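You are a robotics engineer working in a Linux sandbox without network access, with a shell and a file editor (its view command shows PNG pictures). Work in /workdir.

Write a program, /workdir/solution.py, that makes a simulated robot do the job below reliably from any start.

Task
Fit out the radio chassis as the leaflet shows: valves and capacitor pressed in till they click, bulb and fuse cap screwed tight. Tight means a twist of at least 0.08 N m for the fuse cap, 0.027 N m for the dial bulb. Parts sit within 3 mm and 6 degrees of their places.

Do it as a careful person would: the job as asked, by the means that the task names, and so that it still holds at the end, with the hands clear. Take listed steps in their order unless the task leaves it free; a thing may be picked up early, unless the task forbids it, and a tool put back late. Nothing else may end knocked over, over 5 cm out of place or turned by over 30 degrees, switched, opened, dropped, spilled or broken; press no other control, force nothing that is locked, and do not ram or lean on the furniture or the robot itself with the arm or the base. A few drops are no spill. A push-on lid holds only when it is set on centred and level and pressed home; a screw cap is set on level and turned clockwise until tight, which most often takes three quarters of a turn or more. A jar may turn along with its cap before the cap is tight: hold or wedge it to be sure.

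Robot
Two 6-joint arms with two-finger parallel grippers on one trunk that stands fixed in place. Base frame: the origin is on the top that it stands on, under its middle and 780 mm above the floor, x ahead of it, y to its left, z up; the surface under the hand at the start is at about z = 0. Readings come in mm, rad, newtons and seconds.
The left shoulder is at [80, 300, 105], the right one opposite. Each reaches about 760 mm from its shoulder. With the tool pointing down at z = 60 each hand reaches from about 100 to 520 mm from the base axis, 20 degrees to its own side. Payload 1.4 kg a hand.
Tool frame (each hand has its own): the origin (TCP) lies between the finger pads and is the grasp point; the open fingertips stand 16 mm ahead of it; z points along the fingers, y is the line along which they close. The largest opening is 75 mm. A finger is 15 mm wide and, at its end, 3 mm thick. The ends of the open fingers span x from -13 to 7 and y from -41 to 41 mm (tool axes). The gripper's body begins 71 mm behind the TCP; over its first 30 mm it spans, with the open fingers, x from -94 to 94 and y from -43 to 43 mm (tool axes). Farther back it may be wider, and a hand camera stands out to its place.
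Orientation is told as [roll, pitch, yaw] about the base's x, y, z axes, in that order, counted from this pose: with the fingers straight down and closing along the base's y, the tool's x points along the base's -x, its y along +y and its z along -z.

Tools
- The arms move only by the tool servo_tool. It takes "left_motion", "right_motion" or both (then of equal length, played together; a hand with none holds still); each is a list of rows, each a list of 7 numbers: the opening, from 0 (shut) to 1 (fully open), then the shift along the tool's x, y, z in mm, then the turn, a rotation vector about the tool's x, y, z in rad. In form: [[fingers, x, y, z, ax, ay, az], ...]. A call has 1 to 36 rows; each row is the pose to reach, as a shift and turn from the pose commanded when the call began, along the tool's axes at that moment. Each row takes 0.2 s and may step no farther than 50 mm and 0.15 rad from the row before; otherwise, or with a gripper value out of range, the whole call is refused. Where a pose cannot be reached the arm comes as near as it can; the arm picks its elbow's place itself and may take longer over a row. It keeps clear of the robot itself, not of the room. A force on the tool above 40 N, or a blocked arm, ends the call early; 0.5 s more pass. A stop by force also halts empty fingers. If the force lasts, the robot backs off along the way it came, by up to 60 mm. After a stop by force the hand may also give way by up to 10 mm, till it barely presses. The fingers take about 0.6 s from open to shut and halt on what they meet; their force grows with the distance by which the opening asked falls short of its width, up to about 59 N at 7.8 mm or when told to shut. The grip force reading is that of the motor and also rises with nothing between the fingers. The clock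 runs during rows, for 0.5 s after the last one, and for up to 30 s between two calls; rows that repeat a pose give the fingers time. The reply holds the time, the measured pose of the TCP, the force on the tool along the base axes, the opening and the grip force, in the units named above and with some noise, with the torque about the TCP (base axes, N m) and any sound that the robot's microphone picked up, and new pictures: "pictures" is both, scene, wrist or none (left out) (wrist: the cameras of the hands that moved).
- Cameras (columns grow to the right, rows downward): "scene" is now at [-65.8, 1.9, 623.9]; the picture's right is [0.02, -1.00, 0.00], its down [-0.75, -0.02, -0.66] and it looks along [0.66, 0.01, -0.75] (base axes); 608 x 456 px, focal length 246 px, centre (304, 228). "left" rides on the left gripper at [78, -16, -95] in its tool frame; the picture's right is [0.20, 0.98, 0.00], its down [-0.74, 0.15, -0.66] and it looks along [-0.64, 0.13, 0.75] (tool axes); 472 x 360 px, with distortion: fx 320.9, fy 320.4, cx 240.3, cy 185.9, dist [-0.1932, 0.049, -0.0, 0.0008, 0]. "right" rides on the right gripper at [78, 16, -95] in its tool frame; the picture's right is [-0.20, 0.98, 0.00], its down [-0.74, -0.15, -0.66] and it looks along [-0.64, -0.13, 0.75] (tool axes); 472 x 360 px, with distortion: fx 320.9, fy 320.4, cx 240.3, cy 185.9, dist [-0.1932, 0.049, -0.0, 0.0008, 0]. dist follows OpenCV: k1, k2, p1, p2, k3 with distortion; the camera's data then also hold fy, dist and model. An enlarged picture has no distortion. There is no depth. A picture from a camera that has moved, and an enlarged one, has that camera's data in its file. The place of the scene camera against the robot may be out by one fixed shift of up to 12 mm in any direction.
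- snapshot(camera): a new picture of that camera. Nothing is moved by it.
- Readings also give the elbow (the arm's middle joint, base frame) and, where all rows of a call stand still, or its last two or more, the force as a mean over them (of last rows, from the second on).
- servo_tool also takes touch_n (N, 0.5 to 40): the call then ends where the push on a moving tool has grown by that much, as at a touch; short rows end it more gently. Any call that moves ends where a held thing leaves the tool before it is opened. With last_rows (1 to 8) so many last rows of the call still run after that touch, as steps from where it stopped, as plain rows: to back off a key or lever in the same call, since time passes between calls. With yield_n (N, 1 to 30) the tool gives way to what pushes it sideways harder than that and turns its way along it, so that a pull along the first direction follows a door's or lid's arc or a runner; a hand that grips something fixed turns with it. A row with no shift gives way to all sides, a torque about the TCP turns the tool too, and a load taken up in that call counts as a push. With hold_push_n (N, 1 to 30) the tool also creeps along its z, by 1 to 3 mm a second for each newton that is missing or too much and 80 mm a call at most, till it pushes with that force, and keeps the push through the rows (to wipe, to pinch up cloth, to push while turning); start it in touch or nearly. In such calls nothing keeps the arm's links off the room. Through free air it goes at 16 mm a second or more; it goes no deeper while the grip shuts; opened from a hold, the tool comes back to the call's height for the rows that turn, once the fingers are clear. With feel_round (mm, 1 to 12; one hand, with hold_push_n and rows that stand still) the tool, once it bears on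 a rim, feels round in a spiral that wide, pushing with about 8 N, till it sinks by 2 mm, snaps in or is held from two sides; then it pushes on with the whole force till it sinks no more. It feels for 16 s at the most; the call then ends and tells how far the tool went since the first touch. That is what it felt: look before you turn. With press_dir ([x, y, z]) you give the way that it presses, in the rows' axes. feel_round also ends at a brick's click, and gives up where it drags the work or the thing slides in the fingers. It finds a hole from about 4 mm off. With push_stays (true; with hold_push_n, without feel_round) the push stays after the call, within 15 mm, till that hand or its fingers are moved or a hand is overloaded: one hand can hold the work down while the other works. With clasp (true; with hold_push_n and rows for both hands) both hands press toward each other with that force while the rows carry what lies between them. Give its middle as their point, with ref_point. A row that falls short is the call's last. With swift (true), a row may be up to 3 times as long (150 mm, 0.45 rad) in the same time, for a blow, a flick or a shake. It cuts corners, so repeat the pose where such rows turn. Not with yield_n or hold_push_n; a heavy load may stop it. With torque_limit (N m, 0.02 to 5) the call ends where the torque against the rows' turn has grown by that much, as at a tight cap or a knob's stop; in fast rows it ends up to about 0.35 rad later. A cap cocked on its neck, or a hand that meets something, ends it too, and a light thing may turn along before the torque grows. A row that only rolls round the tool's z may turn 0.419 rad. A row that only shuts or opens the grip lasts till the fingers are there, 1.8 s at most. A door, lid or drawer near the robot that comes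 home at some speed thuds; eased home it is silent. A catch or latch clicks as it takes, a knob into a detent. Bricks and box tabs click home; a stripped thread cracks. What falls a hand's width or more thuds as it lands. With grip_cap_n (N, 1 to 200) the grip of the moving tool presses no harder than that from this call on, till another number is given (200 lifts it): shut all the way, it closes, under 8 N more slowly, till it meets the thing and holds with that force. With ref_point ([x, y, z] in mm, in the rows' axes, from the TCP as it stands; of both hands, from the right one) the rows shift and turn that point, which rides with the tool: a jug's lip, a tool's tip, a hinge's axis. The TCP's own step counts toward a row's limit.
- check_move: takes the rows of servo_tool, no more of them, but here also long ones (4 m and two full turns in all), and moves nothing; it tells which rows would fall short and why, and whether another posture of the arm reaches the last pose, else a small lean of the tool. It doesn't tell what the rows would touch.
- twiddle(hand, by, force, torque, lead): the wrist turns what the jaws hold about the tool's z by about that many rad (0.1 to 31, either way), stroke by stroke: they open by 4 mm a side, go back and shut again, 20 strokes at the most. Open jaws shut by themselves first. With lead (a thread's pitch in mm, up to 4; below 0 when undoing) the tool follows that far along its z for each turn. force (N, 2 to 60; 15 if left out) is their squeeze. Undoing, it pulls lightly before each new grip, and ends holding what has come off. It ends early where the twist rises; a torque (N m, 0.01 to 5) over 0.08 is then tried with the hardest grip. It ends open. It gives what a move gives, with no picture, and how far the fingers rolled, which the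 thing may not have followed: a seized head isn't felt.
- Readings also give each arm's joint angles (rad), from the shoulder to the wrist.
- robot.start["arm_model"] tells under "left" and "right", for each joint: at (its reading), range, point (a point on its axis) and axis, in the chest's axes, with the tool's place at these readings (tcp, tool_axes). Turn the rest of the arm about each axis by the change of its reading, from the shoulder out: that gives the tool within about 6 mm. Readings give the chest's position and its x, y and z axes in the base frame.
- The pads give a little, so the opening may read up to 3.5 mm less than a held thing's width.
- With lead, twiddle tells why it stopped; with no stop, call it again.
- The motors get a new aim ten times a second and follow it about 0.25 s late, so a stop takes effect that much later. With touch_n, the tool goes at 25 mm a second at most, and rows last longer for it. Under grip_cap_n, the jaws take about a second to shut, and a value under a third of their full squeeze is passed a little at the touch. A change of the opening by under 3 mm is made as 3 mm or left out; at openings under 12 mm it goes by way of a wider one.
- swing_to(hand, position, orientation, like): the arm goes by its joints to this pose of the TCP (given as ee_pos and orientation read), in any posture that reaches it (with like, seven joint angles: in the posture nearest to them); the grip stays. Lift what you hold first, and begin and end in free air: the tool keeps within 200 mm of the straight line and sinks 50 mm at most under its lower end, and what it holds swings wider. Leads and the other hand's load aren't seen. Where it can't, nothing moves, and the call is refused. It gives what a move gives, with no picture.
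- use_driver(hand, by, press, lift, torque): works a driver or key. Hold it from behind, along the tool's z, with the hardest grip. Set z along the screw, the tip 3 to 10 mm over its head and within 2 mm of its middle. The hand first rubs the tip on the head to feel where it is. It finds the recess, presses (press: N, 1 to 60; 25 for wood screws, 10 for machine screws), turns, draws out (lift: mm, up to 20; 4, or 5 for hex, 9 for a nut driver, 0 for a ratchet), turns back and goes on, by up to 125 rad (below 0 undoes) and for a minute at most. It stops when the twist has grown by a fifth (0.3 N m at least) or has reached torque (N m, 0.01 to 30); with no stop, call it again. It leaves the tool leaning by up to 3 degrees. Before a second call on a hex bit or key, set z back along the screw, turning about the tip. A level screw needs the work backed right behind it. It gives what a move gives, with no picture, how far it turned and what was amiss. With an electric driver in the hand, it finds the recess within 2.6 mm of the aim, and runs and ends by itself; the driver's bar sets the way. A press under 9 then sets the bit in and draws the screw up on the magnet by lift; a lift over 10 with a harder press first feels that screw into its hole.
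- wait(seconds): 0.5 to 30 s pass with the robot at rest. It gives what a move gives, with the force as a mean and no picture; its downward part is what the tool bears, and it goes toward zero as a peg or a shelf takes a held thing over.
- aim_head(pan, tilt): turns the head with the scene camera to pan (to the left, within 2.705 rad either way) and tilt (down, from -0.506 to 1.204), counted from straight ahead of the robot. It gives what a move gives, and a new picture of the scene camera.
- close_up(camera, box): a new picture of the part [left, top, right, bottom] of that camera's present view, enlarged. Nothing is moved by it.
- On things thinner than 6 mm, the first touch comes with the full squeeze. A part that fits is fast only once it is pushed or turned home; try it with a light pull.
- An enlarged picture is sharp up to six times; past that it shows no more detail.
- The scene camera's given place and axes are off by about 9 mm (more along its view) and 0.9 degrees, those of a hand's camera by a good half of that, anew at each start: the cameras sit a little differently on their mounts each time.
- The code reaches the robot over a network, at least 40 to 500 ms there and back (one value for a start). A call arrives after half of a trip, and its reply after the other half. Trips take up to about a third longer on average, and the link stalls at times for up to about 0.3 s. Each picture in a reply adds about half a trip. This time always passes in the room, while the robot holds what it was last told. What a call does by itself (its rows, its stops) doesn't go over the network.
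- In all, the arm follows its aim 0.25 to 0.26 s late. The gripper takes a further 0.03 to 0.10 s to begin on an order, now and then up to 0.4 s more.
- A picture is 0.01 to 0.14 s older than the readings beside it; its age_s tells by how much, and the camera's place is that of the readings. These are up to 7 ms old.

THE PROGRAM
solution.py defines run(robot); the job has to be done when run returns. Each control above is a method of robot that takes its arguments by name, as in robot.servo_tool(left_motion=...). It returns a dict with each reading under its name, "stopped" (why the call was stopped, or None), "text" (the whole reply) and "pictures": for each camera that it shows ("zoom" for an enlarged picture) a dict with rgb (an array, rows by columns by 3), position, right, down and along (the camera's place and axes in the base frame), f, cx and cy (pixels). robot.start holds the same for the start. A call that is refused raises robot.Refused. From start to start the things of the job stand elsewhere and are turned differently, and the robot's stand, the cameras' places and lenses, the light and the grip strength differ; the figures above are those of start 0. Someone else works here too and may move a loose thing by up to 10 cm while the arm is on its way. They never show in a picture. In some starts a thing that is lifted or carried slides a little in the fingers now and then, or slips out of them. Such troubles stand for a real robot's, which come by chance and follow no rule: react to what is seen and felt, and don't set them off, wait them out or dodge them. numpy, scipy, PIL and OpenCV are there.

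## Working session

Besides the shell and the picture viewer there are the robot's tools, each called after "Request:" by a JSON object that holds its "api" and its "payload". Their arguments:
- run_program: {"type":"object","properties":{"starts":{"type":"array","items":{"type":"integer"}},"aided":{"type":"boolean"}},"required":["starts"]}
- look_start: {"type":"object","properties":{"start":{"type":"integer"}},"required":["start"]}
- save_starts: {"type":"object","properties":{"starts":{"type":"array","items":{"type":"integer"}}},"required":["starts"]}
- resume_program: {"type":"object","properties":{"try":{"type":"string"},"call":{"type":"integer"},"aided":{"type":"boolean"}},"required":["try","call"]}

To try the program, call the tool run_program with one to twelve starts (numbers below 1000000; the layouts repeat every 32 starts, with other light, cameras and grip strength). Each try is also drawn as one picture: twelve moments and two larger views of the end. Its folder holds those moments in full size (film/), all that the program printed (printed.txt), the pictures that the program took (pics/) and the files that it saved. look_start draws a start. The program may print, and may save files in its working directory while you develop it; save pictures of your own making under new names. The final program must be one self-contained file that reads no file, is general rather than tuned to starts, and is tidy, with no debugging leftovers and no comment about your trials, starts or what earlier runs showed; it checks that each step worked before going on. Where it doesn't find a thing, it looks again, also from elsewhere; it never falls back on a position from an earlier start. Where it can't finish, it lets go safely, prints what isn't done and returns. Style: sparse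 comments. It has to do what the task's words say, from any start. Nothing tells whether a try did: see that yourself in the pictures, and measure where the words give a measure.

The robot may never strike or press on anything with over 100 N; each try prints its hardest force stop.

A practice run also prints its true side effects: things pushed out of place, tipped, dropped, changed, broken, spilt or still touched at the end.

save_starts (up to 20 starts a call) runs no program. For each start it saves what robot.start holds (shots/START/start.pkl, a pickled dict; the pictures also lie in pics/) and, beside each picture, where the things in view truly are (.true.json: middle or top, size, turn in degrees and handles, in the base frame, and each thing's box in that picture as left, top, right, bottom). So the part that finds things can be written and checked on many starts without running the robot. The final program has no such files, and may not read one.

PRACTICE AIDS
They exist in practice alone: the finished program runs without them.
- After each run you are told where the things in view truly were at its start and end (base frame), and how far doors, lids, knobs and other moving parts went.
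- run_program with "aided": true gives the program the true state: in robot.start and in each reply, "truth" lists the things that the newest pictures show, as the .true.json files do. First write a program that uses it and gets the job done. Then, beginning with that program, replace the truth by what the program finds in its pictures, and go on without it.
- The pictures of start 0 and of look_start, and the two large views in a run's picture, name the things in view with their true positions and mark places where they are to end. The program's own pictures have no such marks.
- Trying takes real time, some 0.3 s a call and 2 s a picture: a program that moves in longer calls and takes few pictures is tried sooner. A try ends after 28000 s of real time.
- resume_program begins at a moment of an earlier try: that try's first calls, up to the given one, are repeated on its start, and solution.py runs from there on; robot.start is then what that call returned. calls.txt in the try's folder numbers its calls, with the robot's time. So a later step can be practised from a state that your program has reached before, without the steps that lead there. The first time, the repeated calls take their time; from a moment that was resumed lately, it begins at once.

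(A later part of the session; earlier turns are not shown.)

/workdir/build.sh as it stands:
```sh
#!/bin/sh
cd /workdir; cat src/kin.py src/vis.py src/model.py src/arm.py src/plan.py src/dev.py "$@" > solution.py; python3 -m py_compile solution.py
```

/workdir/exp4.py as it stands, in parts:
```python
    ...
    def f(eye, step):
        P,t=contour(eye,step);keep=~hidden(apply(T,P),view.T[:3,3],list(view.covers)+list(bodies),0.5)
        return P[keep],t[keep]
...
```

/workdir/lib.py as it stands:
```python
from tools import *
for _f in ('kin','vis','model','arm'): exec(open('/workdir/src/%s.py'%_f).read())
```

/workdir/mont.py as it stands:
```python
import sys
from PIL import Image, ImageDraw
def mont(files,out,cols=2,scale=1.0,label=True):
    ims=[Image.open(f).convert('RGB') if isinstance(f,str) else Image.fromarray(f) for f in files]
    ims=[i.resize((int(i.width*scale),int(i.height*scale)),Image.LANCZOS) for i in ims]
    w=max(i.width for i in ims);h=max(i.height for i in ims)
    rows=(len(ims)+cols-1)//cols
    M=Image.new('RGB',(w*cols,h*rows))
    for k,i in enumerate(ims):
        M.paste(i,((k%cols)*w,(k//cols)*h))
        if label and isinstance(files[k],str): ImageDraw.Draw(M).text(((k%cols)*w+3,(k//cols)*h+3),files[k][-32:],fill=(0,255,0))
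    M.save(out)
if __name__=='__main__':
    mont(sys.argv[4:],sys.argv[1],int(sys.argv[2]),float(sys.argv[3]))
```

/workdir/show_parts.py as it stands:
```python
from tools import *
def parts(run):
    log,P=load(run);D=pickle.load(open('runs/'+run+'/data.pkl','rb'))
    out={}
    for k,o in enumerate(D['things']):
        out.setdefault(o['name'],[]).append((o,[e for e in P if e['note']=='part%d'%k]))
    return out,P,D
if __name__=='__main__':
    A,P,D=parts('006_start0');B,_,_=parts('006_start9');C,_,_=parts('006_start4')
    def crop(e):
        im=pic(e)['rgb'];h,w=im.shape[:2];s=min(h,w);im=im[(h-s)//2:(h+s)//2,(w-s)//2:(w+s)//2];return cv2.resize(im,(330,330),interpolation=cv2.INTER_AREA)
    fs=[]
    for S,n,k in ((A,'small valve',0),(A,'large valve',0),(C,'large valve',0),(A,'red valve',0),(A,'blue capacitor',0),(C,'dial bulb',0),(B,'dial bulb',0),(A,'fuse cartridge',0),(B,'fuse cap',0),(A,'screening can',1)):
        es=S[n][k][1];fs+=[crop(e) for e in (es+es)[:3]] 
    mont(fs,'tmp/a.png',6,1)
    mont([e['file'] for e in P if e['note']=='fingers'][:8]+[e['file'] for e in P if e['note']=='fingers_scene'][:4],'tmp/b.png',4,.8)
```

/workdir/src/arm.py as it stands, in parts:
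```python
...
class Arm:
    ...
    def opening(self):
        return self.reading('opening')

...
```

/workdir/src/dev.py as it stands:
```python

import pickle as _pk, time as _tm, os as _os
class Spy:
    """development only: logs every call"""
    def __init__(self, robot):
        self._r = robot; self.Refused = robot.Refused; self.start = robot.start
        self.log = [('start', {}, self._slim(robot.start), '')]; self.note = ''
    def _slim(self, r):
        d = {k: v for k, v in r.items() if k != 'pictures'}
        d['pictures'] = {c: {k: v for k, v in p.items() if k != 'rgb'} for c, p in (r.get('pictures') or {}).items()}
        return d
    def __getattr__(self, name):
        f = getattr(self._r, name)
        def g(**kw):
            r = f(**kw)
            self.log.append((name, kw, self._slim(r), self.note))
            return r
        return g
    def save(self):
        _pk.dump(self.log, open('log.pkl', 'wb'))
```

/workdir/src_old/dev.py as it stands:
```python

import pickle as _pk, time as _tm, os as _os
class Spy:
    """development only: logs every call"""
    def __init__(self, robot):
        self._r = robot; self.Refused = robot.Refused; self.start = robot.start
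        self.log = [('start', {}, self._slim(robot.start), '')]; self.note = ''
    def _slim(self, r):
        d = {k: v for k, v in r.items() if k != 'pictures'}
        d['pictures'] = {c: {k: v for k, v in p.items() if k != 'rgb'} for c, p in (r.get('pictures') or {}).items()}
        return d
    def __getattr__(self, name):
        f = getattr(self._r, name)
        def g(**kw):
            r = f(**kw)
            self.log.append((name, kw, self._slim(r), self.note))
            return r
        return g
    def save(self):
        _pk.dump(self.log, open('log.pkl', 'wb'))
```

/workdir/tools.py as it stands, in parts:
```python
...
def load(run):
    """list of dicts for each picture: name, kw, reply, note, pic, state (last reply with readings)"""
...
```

```bash
cd /workdir && f(){ sed -e 's/[a-z]* joints allow a turn[^]]*\]//' -e 's/| stopped in row.*//' -e 's/; the commanded pose is now the measured one/ CM/' $1 | cut -c1-260; }; f runs/007_start0/printed.txt | head -75; ls runs/007_start0
```

```text
left fingers 0.87 [0.62 0.44 0.08] cal [ 9.23 -0.77 -1.44] [ 0.18 -0.11 -0.   -0.   -0.34 -0.2   2.47  0.08  2.3 ] [ 3.02 -0.51  9.11]
right fingers 0.9 [ 0.52  0.25 -0.71] cal [-6.59  1.49  0.31] [-0.08 -0.02  0.23  0.23 -1.09 -0.08 -1.78  1.83  2.77] [ -4.96   2.64 -10.45]
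screening can 0.79 [-0.8   0.51  0.74] [ 0.01 -0.    1.  ]
screening can 0.76 [-0.69  0.91  1.51] [-1.   -0.03 -0.  ]
screening can 0.73 [-0.66 -0.65  0.48] [ 0.01 -0.    1.  ]
copper coil 0.79 [ 0.8  -1.88 -1.94] [-0.01  0.01  1.  ]
fuse 0.78 [-0.73 -0.45  0.24] [-0.01  0.01  1.  ]
small valve 0.65 [-0.74  1.7  -0.37] [0.01 0.99 0.16]
small valve 0.7 [ 0.6   0.25 -0.45] [-0.68  0.73 -0.12]
small valve 0.74 [ 0.24  1.25 -0.71] [ 0.41 -0.91 -0.04]
large valve 0.61 [-0.    0.7  -0.51] [-0. -0.  1.]
red valve 0.85 [ 0.59 -1.06 -1.03] [-0.01  0.    1.  ]
capacitor 0.85 [-0.64 -0.47  0.81] [-0.71  0.7  -0.  ]
fuse cap 0.87 [ 0.3  -1.58 -1.3 ] [-0.01  0.02  1.  ]
bulb 0.47 [-0.71  0.26 -0.03] [-0.89 -0.45 -0.  ]
silver coil 0.75 [-1.05  1.41 -0.2 ] [-0.79  0.61  0.01]
large valve left cost 0.2 tilt 20 h 54 [-0.16  0.34  1.65  0.8   0.03  0.1 ] [-0.58  0.46  1.29  1.04 -0.02 -0.05]
  pre 0.63 [-1.79 -0.92 -1.98] [0.11 0.11 0.  ]
  [at] t=70.9 stop=None F=[4.6, -1.0, 2.2] M=[0.01, 0.08, 0.04] open=53.0 grip=0.0 T=[ 71.05 215.44  64.24] 
  [shut] t=72.3 stop=None F=[4.7, -1.2, 3.8] M=[-0.02, 0.12, 0.02] open=37.7 grip=26.5 T=[ 71.85 215.62  65.67] 
  [lifted] t=74.1 stop=None F=[1.4, -0.2, -4.8] M=[0.0, -0.02, 0.02] open=37.7 grip=26.9 T=[ 71.85 215.41  92.98] 
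  in hand 0.65 foot moved [-0.03  1.23 -0.51] axis [-0.35 -0.01 -0.94] 0.40606777254817406
  chassis 0.89 411 [0.02 1.12 0.62]
  in hand 0.63 foot moved [ 0.11 -0.04 -0.07] axis [-0.34 -0.01 -0.94] 0.06115124297475162
  over: off [-0.21  0.26 11.7 ] [0. 0. 1.]
  [push 12 3] t=100.2 stop=None F=[-4.6, 1.9, 4.0] M=[0.05, -0.02, -0.01] open=37.7 grip=26.4 T=[ 39.75  45.63 114.13]  | the left tool went since the first touch: [0.1, 0.5, -0.1]
    foot [41.25 43.85 54.55] [-0.02  0.03  1.  ]
  [push 30 None] t=103.8 stop=None F=[-6.8, 3.6, 28.2] M=[0.22, 0.02, -0.02] open=37.7 grip=26.6 T=[ 37.81  46.03 103.16]  | heard: snap
    foot [39.84 43.73 43.61] [-0.03  0.04  1.  ]
  in hand 0.57 foot moved [ 2.82  0.92 -1.54] axis [-0.4  -0.02 -0.92] 3.422018347966461
  [open] t=106.2 stop=None F=[-1.3, -0.5, 2.8] M=[0.0, 0.08, 0.01] open=46.8 grip=0.0 T=[35.86 48.24 87.43] 
  end 0.58 [-0.09 -0.14  0.79] [-0.15  0.45 -0.  ]
red valve right cost 0.2 tilt 20 h 47 [ 0.24  0.43  1.56  0.79 -0.   -0.02] [0.57 0.53 1.22 1.04 0.01 0.04]
  pre 0.87 [-1.25  1.3  -0.62] [-0.03 -0.1   0.  ]
  [at] t=120.2 stop=None F=[-0.7, -0.9, -2.1] M=[0.02, -0.02, 0.04] open=46.1 grip=0.1 T=[  72.18 -214.84   58.87] 
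  [shut] t=121.7 stop=None F=[-1.7, -0.3, 0.0] M=[0.0, -0.04, -0.04] open=30.8 grip=47.2 T=[  72.69 -215.14   59.37] 
  [lifted] t=123.4 stop=None F=[0.1, -0.4, -2.8] M=[0.02, -0.04, -0.04] open=30.8 grip=47.9 T=[  72.8 -215.1   88.1] 
  in hand 0.9 foot moved [-0.51  0.02 -0.45] axis [-0.34 -0.01 -0.94] 0.6968103584618649
  chassis 0.88 355 [ 0.64  0.77 -0.04]
  in hand 0.9 foot moved [ 0.05  0.01 -0.07] axis [-0.33 -0.01 -0.94] 0.09631986089829986
  over: off [-0.93 -0.72 10.97] [0. 0. 1.]
  [push 12 3] t=149.9 stop=None F=[0.0, 0.5, 15.0] M=[-0.01, 0.06, 0.04] open=30.8 grip=46.6 T=[ 40.22 -76.97 106.52]  | the right tool went since the first touch: [0.5, 0.6, -0.3]
    foot [ 40.99 -76.63  54.14] [-0.01 -0.01  1.  ]
  [push 30 None] t=153.6 stop=None F=[-5.1, -2.1, 30.6] M=[0.07, -0.24, -0.01] open=30.8 grip=46.9 T=[ 37.88 -79.16  96.77]  | heard: snap
    foot [ 38.89 -78.78  44.4 ] [-0.01 -0.01  1.  ]
  in hand 0.78 foot moved [ 0.52 -0.21 -0.44] axis [-0.35 -0.   -0.94] 0.7224507267526514
  [open] t=155.9 stop=None F=[-3.5, -2.7, -0.5] M=[0.02, 0.07, 0.01] open=39.8 grip=0.0 T=[ 39.33 -77.74  79.24] 
  end 0.81 [0.04 0.13 0.79] [-0.31  0.46  0.  ]
fuse right cost 4.9 tilt 20 h 30 [ 0.75 -0.01  2.14  0.75  0.24  0.72] [ 0.44  0.42  1.44  0.94 -0.03 -0.08]
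  pre 0.78 [ 0.85  0.29 -0.41] [ 0.01 -0.25  0.  ]
  [at] t=170.4 stop=None F=[2.2, 2.5, 1.3] M=[-0.02, -0.06, 0.0] open=26.9 grip=0.1 T=[-118.06 -129.66   47.11] 
  [shut] t=172.3 stop=None F=[0.4, 0.5, -0.2] M=[0.01, -0.01, 0.0] open=12.1 grip=17.5 T=[-118.96 -129.07   47.42] 
  [lifted] t=174.0 stop=None F=[0.5, 1.7, -2.0] M=[0.03, -0.04, -0.02] open=12.1 grip=17.5 T=[-118.82 -129.97   76.39] 
  in hand 0.82 foot moved [ 0.43  0.81 -0.53] axis [-0.35  0.   -0.94] 0.32287177774809106
  chassis 0.87 286 [-0.93  0.49 -0.01]
  in hand 0.81 foot moved [-0.93 -0.14  1.38] axis [-0.32  0.01 -0.95] 1.5260475989558957
  over: off [ 0.18  0.51 22.61] [-0.  0.  1.]
  [push 12 3] t=189.6 stop=stopped in row 3 (right hand): it sank and bears again, or is held from two sides CM F=[-1.3, 1.0, 1.7] M=[-0.03, 0.01, -0.03] open=12.2 grip=17.9 T=[  42.46 -136.16  100.01]  | the right tool went since the first touch: [0.4, 1.8, -
    foot [  46.74 -134.36   59.25] [-0.02 -0.01  1.  ]
  [push 8 None] t=193.2 stop=None F=[-3.6, -2.0, 6.3] M=[0.04, -0.11, 0.02] open=12.2 grip=17.7 T=[  42.14 -136.37   97.64] 
    foot [  46.57 -134.57   56.89] [-0.03 -0.01  1.  ]
  in hand 0.45 foot moved [-0.47  0.61  0.43] axis [-0.33 -0.01 -0.94] 1.3108301241090012
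  [open] t=195.5 stop=None F=[-0.9, -0.3, 1.8] M=[0.01, -0.01, 0.01] open=21.2 grip=0.1 T=[  42.07 -137.09   94.3 ] 
  end 0.6 [0.18 0.44 4.76] [-3.52 -0.22 -0.  ]
copper coil right cost 0.6 tilt 20 h 36 [ 0.32 -0.22  2.33  0.76  0.24  0.71] [0.77 0.4  1.45 1.04 0.24 0.75]
  pre 0.86 [ 2.54  0.86 -0.5 ] [0.17 0.74 0.47]
  [at] t=209.1 stop=None F=[-1.8, -1.5, -2.8] M=[0.04, -0.04, -0.01] open=40.1 grip=0.1 T=[-106.2  -254.28   46.57] 
  [shut] t=210.5 stop=None F=[-0.2, -0.7, 0.2] M=[0.02, 0.0, 0.0] open=25.3 grip=27.2 T=[-106.3  -253.77   46.47] 
  [lifted] t=212.2 stop=None F=[-0.1, -0.2, -2.9] M=[0.0, -0.03, -0.03] open=25.3 grip=27.0 T=[-105.6  -254.05   75.26] 
  in hand 0.84 foot moved [ 0.64  0.12 -1.  ] axis [-0.33  0.   -0.94] 0.5875985499424722
  chassis 0.81 620 [-0.16 -1.04 -1.22]
  in hand 0.87 foot moved [ 0.27 -0.01 -0.5 ] axis [-0.33  0.   -0.95] 0.29944524654513366
  over: off [ 0.92 -0.77 12.  ] [0. 0. 1.]
  [push 12 3] t=238.3 stop=None F=[1.1, -0.2, 10.3] M=[-0.09, 0.03, 0.02] open=25.3 grip=26.9 T=[-40.61 -44.27 100.47]  | the right tool went since the first touch: [0.3, 0.2, -1.2]
    foot [-39.31 -44.03  60.17] [-0.03 -0.01  1.  ]
calls.txt
d001_pre.png
d002_hand.png
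d003_hand.png
d004_over.png
d005_overS.png
d006_felt.png
d007_feltS.png
d008_pushed.png
d009_pushedS.png
d010_hand.png
d011_end.png
d012_pre.png
d013_hand.png
d014_hand.png
d015_over.png
d016_overS.png
d017_felt.png
d018_feltS.png
d019_pushed.png
d020_pushedS.png
d021_hand.png
d022_end.png
d023_pre.png
d024_hand.png
d025_hand.png
d026_over.png
d027_overS.png
d028_felt.png
d029_feltS.png
d030_pushed.png
d031_pushedS.png
d032_hand.png
d033_end.png
d034_pre.png
d035_hand.png
d036_hand.png
d037_over.png
d038_overS.png
d039_felt.png
d040_feltS.png
d041_pushed.png
d042_pushedS.png
d043_hand.png
d044_end.png
film
film.png
log.pkl
pics
printed.txt
solution.py
```

```bash
cd /workdir && python3 mont.py tmp/a.png 6 0.55 runs/007_start0/d0*.png
```

```text
(no output)
```

View /workdir/tmp/a.png

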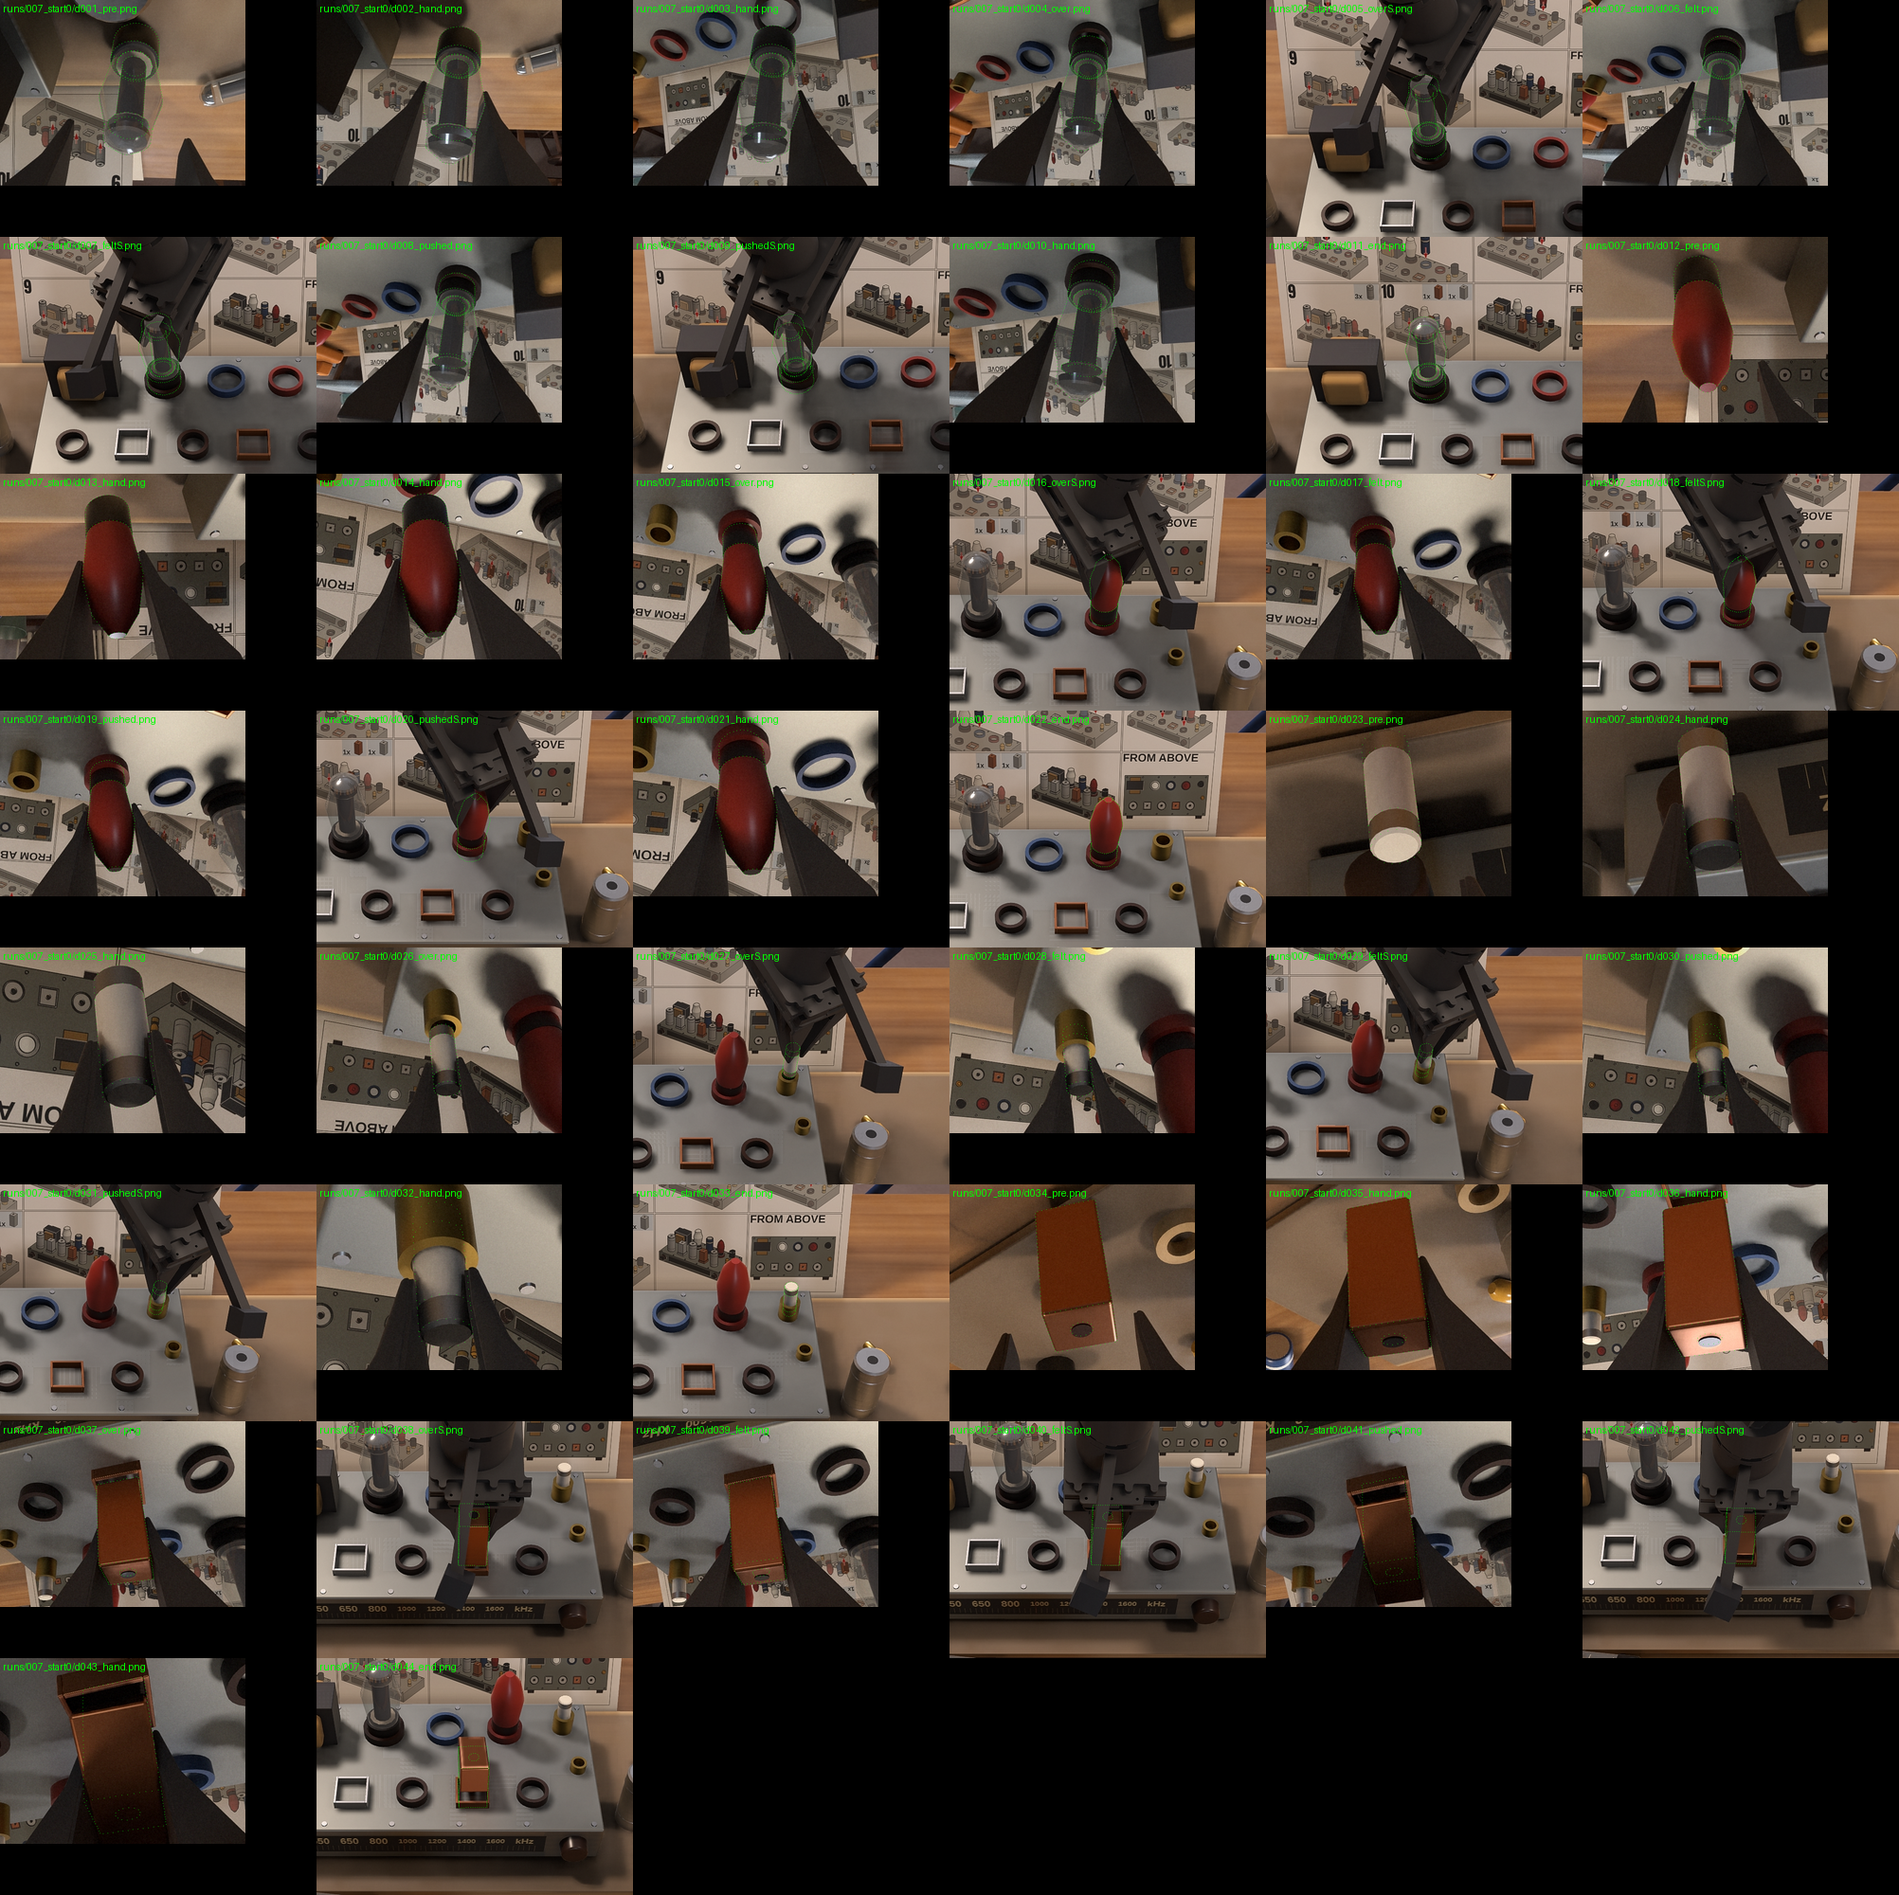

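```bash
cd /workdir && cat > f.sh <<'E'
#!/bin/sh
sed -e 's/[a-z]* joints allow a turn[^]]*\]//' -e 's/| stopped in row.*//' -e 's/; the commanded pose is now the measured one/ CM/' "$@" | cut -c1-${W:-240}
E
chmod +x f.sh; ./f.sh runs/007_start8/printed.txt | grep -E 'push|over|end|foot  *\[' | head -24; python3 mont.py tmp/a.png 3 1.3 runs/007_start0/d037* runs/007_start0/d039* runs/007_start0/d033* runs/007_start8/d037* runs/007_start8/d039* runs/007_start8/d033*;  tail -42 runs/007_start0/calls.txt | cut -c1-150
```

```text
  over: off [ 0.01 -0.04 11.58] [-0. -0.  1.]
  [push 12 3] t=130.1 stop=None F=[1.2, -1.9, 12.4] M=[0.05, 0.04, -0.01] open=37.7 grip=27.6 T=[ 38.58  45.97 113.53]  | the left tool went since the first touch: [0.2, 0.5, -0.2]
    foot [42.22 43.48 53.97] [-0.03  0.03  1.  ]
  [push 30 None] t=135.1 stop=None F=[-5.7, 0.2, 31.5] M=[-0.09, -0.19, 0.01] open=37.7 grip=27.3 T=[ 36.79  46.2  103.02]  | heard: snap
    foot [41.03 43.09 43.53] [-0.04  0.04  1.  ]
  end 0.62 [-0.07 -0.1   0.8 ] [-0.2   0.49  0.  ]
  over: off [-1.04  0.2  11.25] [-0. -0.  1.]
  [push 12 3] t=188.0 stop=None F=[-5.1, -4.7, 7.1] M=[0.04, -0.09, -0.03] open=30.7 grip=54.7 T=[ 36.33 -76.2  105.65]  | the right tool went since the first touch: [0.0, 0.5, -0.2]
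    foot [ 40.06 -74.21  53.74] [-0.03 -0.01  1.  ]
  [push 30 None] t=193.0 stop=None F=[-6.1, -6.6, 28.1] M=[0.29, -0.12, -0.04] open=30.7 grip=54.6 T=[ 34.49 -77.22  95.94]  | heard: snap
    foot [ 38.58 -74.81  44.07] [-0.04 -0.02  1.  ]
  end 0.82 [0.04 0.15 0.95] [-0.38  0.12  0.  ]
  over: off [-0.02  0.01 21.92] [ 0. -0.  1.]
  [push 12 3] t=249.8 stop=None F=[1.7, 0.8, 12.3] M=[0.05, -0.04, 0.09] open=11.9 grip=19.8 T=[  43.61 -136.94  101.9 ]  | the right tool went since the first touch: [1.5, 0.8, -6.7]
    foot [  49.41 -133.75   61.38] [-0.04 -0.03  1.  ]
  [push 8 None] t=254.8 stop=None F=[-3.6, -0.9, 9.4] M=[0.1, -0.12, -0.03] open=11.9 grip=19.6 T=[  43.71 -136.94  101.9 ] 
    foot [  49.5  -133.74   61.38] [-0.04 -0.03  1.  ]
  end 0.42 [0.07 0.31 0.19] [-1.92 -0.72  0.  ]
  over: off [ 0.18 -0.01 12.36] [-0. -0.  1.]
  [push 12 3] t=302.0 stop=stopped in row 3 (right hand): it sank and bears again, or is held from two sides CM F=[-1.1, -1.6, 1.4] M=[-0.01, 0.02, 0.02] open=25.5 grip=26.6 T=[-33.29 -42.42  88.55]  | the right tool went since the first to
    foot [-29.55 -42.27  51.12] [-0.03  0.    1.  ]
  [push 30 None] t=307.0 stop=None F=[-6.0, -4.1, 28.6] M=[-0.16, -0.05, -0.12] open=25.5 grip=27.0 T=[-30.45 -44.4   73.73] 
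    foot [-25.48 -44.47  36.44] [-0.07  0.01  1.  ]
  end 0.58 [ 0.13  0.72 -1.49] [-1.78  1.45 -0.14]
123 181.2 s close_up
124 181.5 s close_up
125 189.6 s servo_tool
126 189.8 s close_up
127 190.0 s close_up
128 193.2 s servo_tool
129 193.4 s close_up
130 193.6 s close_up
131 193.9 s close_up
132 195.5 s servo_tool
133 197.8 s servo_tool
134 200.9 s servo_tool
135 201.1 s close_up
136 204.1 s servo_tool
137 204.2 s close_up
138 206.4 s servo_tool
139 207.3 s servo_tool
140 208.2 s servo_tool
141 209.1 s servo_tool
142 210.5 s servo_tool
143 212.2 s servo_tool
144 212.4 s close_up
145 215.2 s servo_tool
146 215.4 s close_up
147 215.8 s close_up
148 217.6 s servo_tool
149 218.4 s servo_tool
150 219.3 s servo_tool
151 220.2 s servo_tool
152 220.4 s close_up
153 220.7 s close_up
154 238.3 s servo_tool
155 238.4 s close_up
156 238.7 s close_up
157 241.9 s servo_tool
158 242.1 s close_up
159 242.3 s close_up
160 242.6 s close_up
161 244.2 s servo_tool
162 246.4 s servo_tool
163 250.1 s servo_tool
164 250.3 s close_up
```

View /workdir/tmp/a.png

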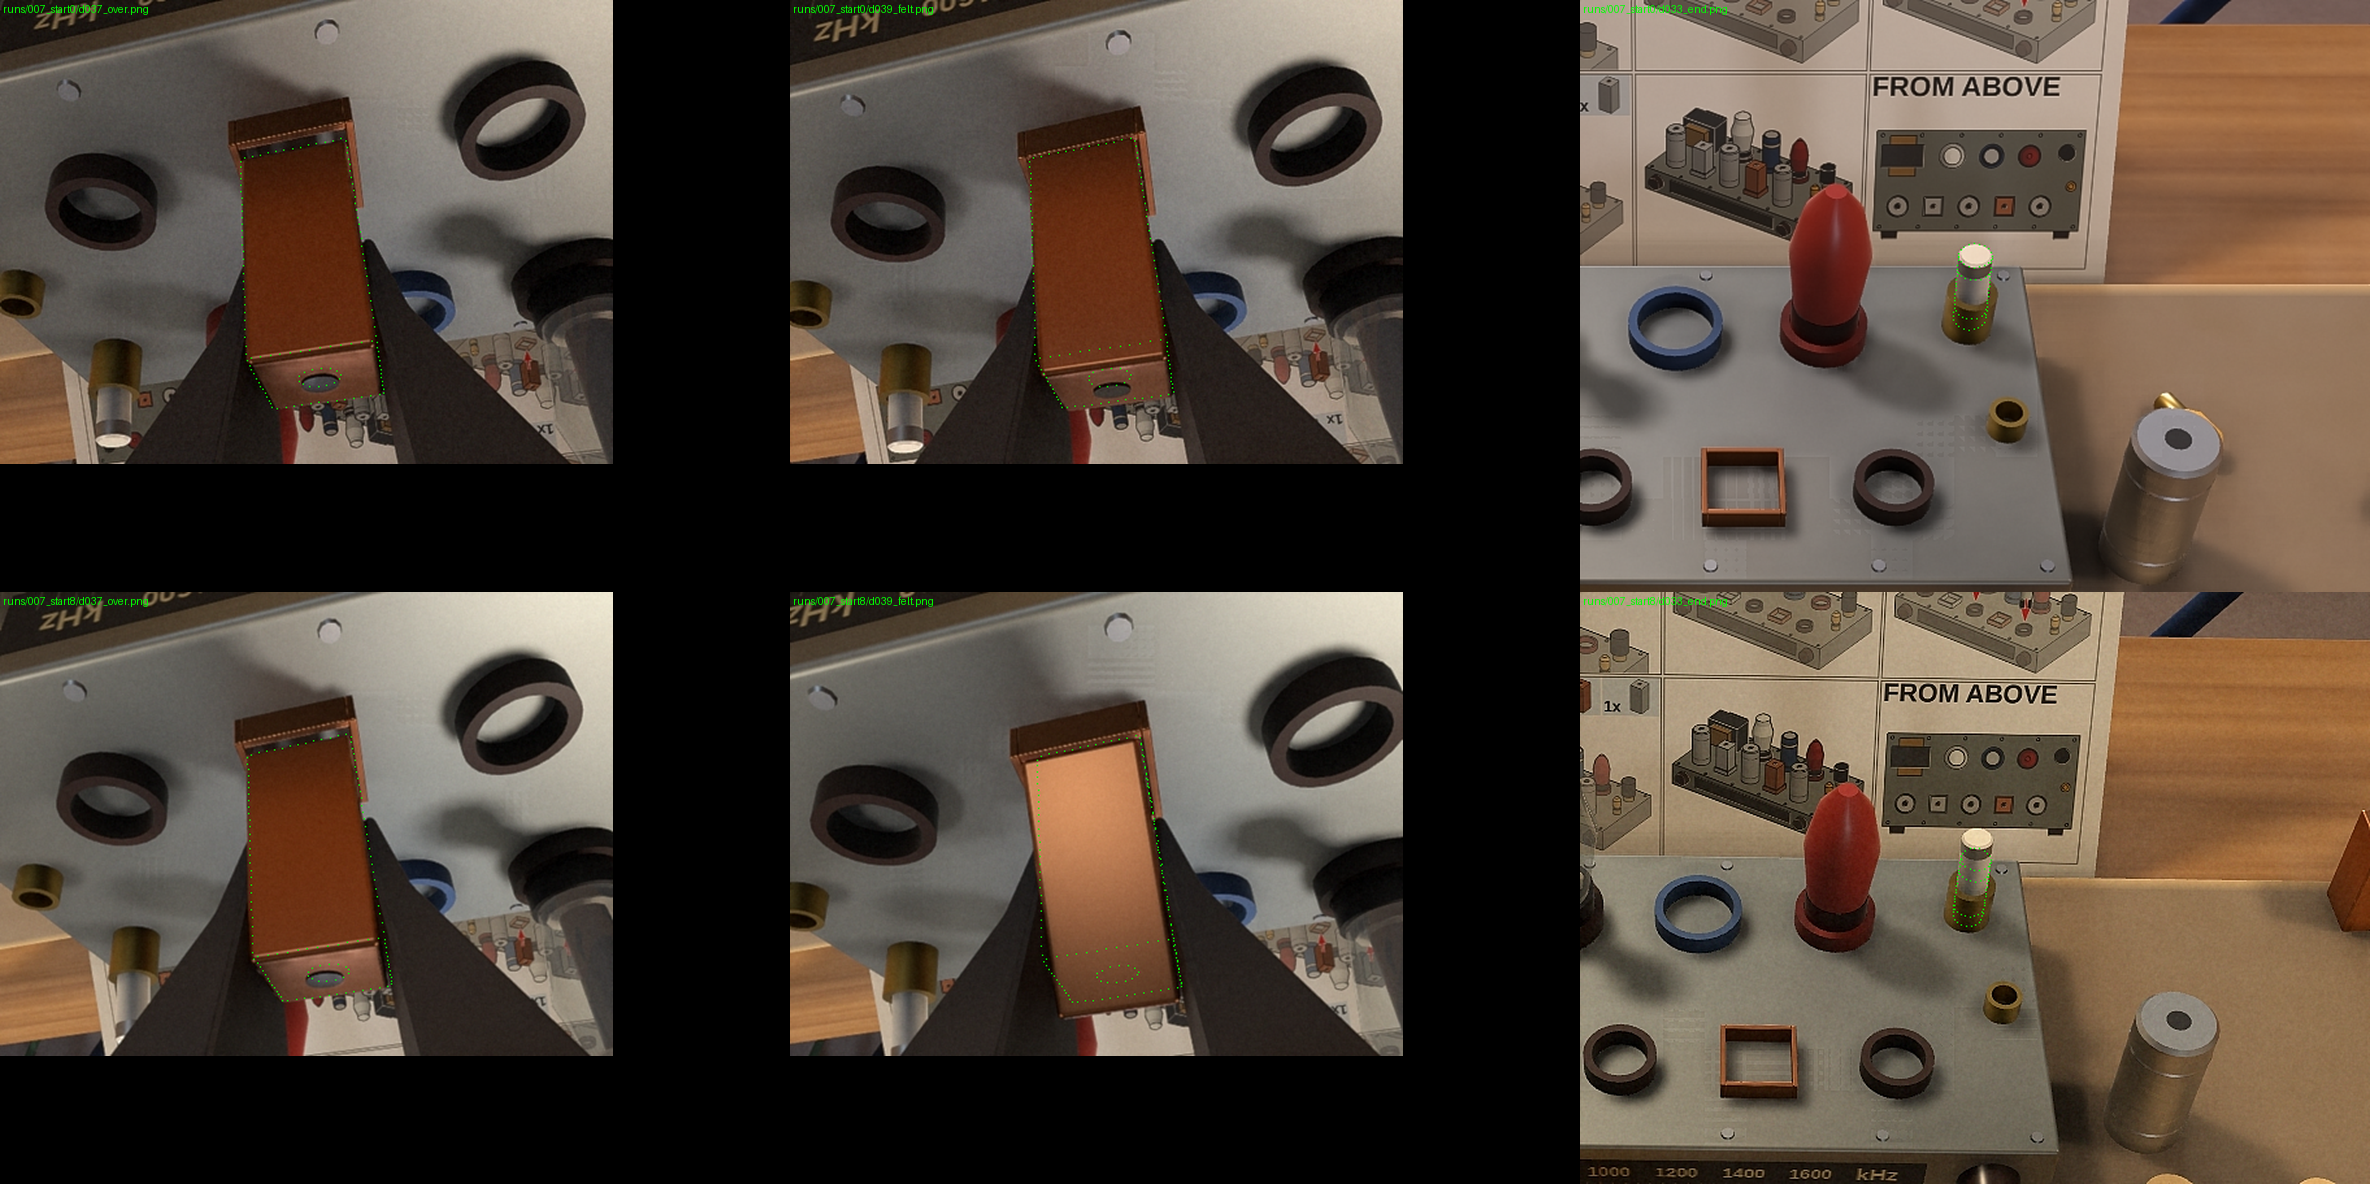

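```bash
cd /workdir
python3 - <<'E'
from lib import *
fs=[]
for run,ks in (('007_start0',(34,35)),('007_start8',(34,35))):
    log,P=load(run)
    c=[e for e in P if e['cam']=='right']
    fs+=[c[-8]['file'],c[-7]['file']]
from show_parts import parts
for run in ('006_start9','006_start4'):
    A,_,_=parts(run)
    for n in ('copper coil','silver coil'): fs+=[e['file'] for e in A[n][0][1][1:3]]
mont(fs,'tmp/a.png',4,1)
E
```

```text
(no output)
```

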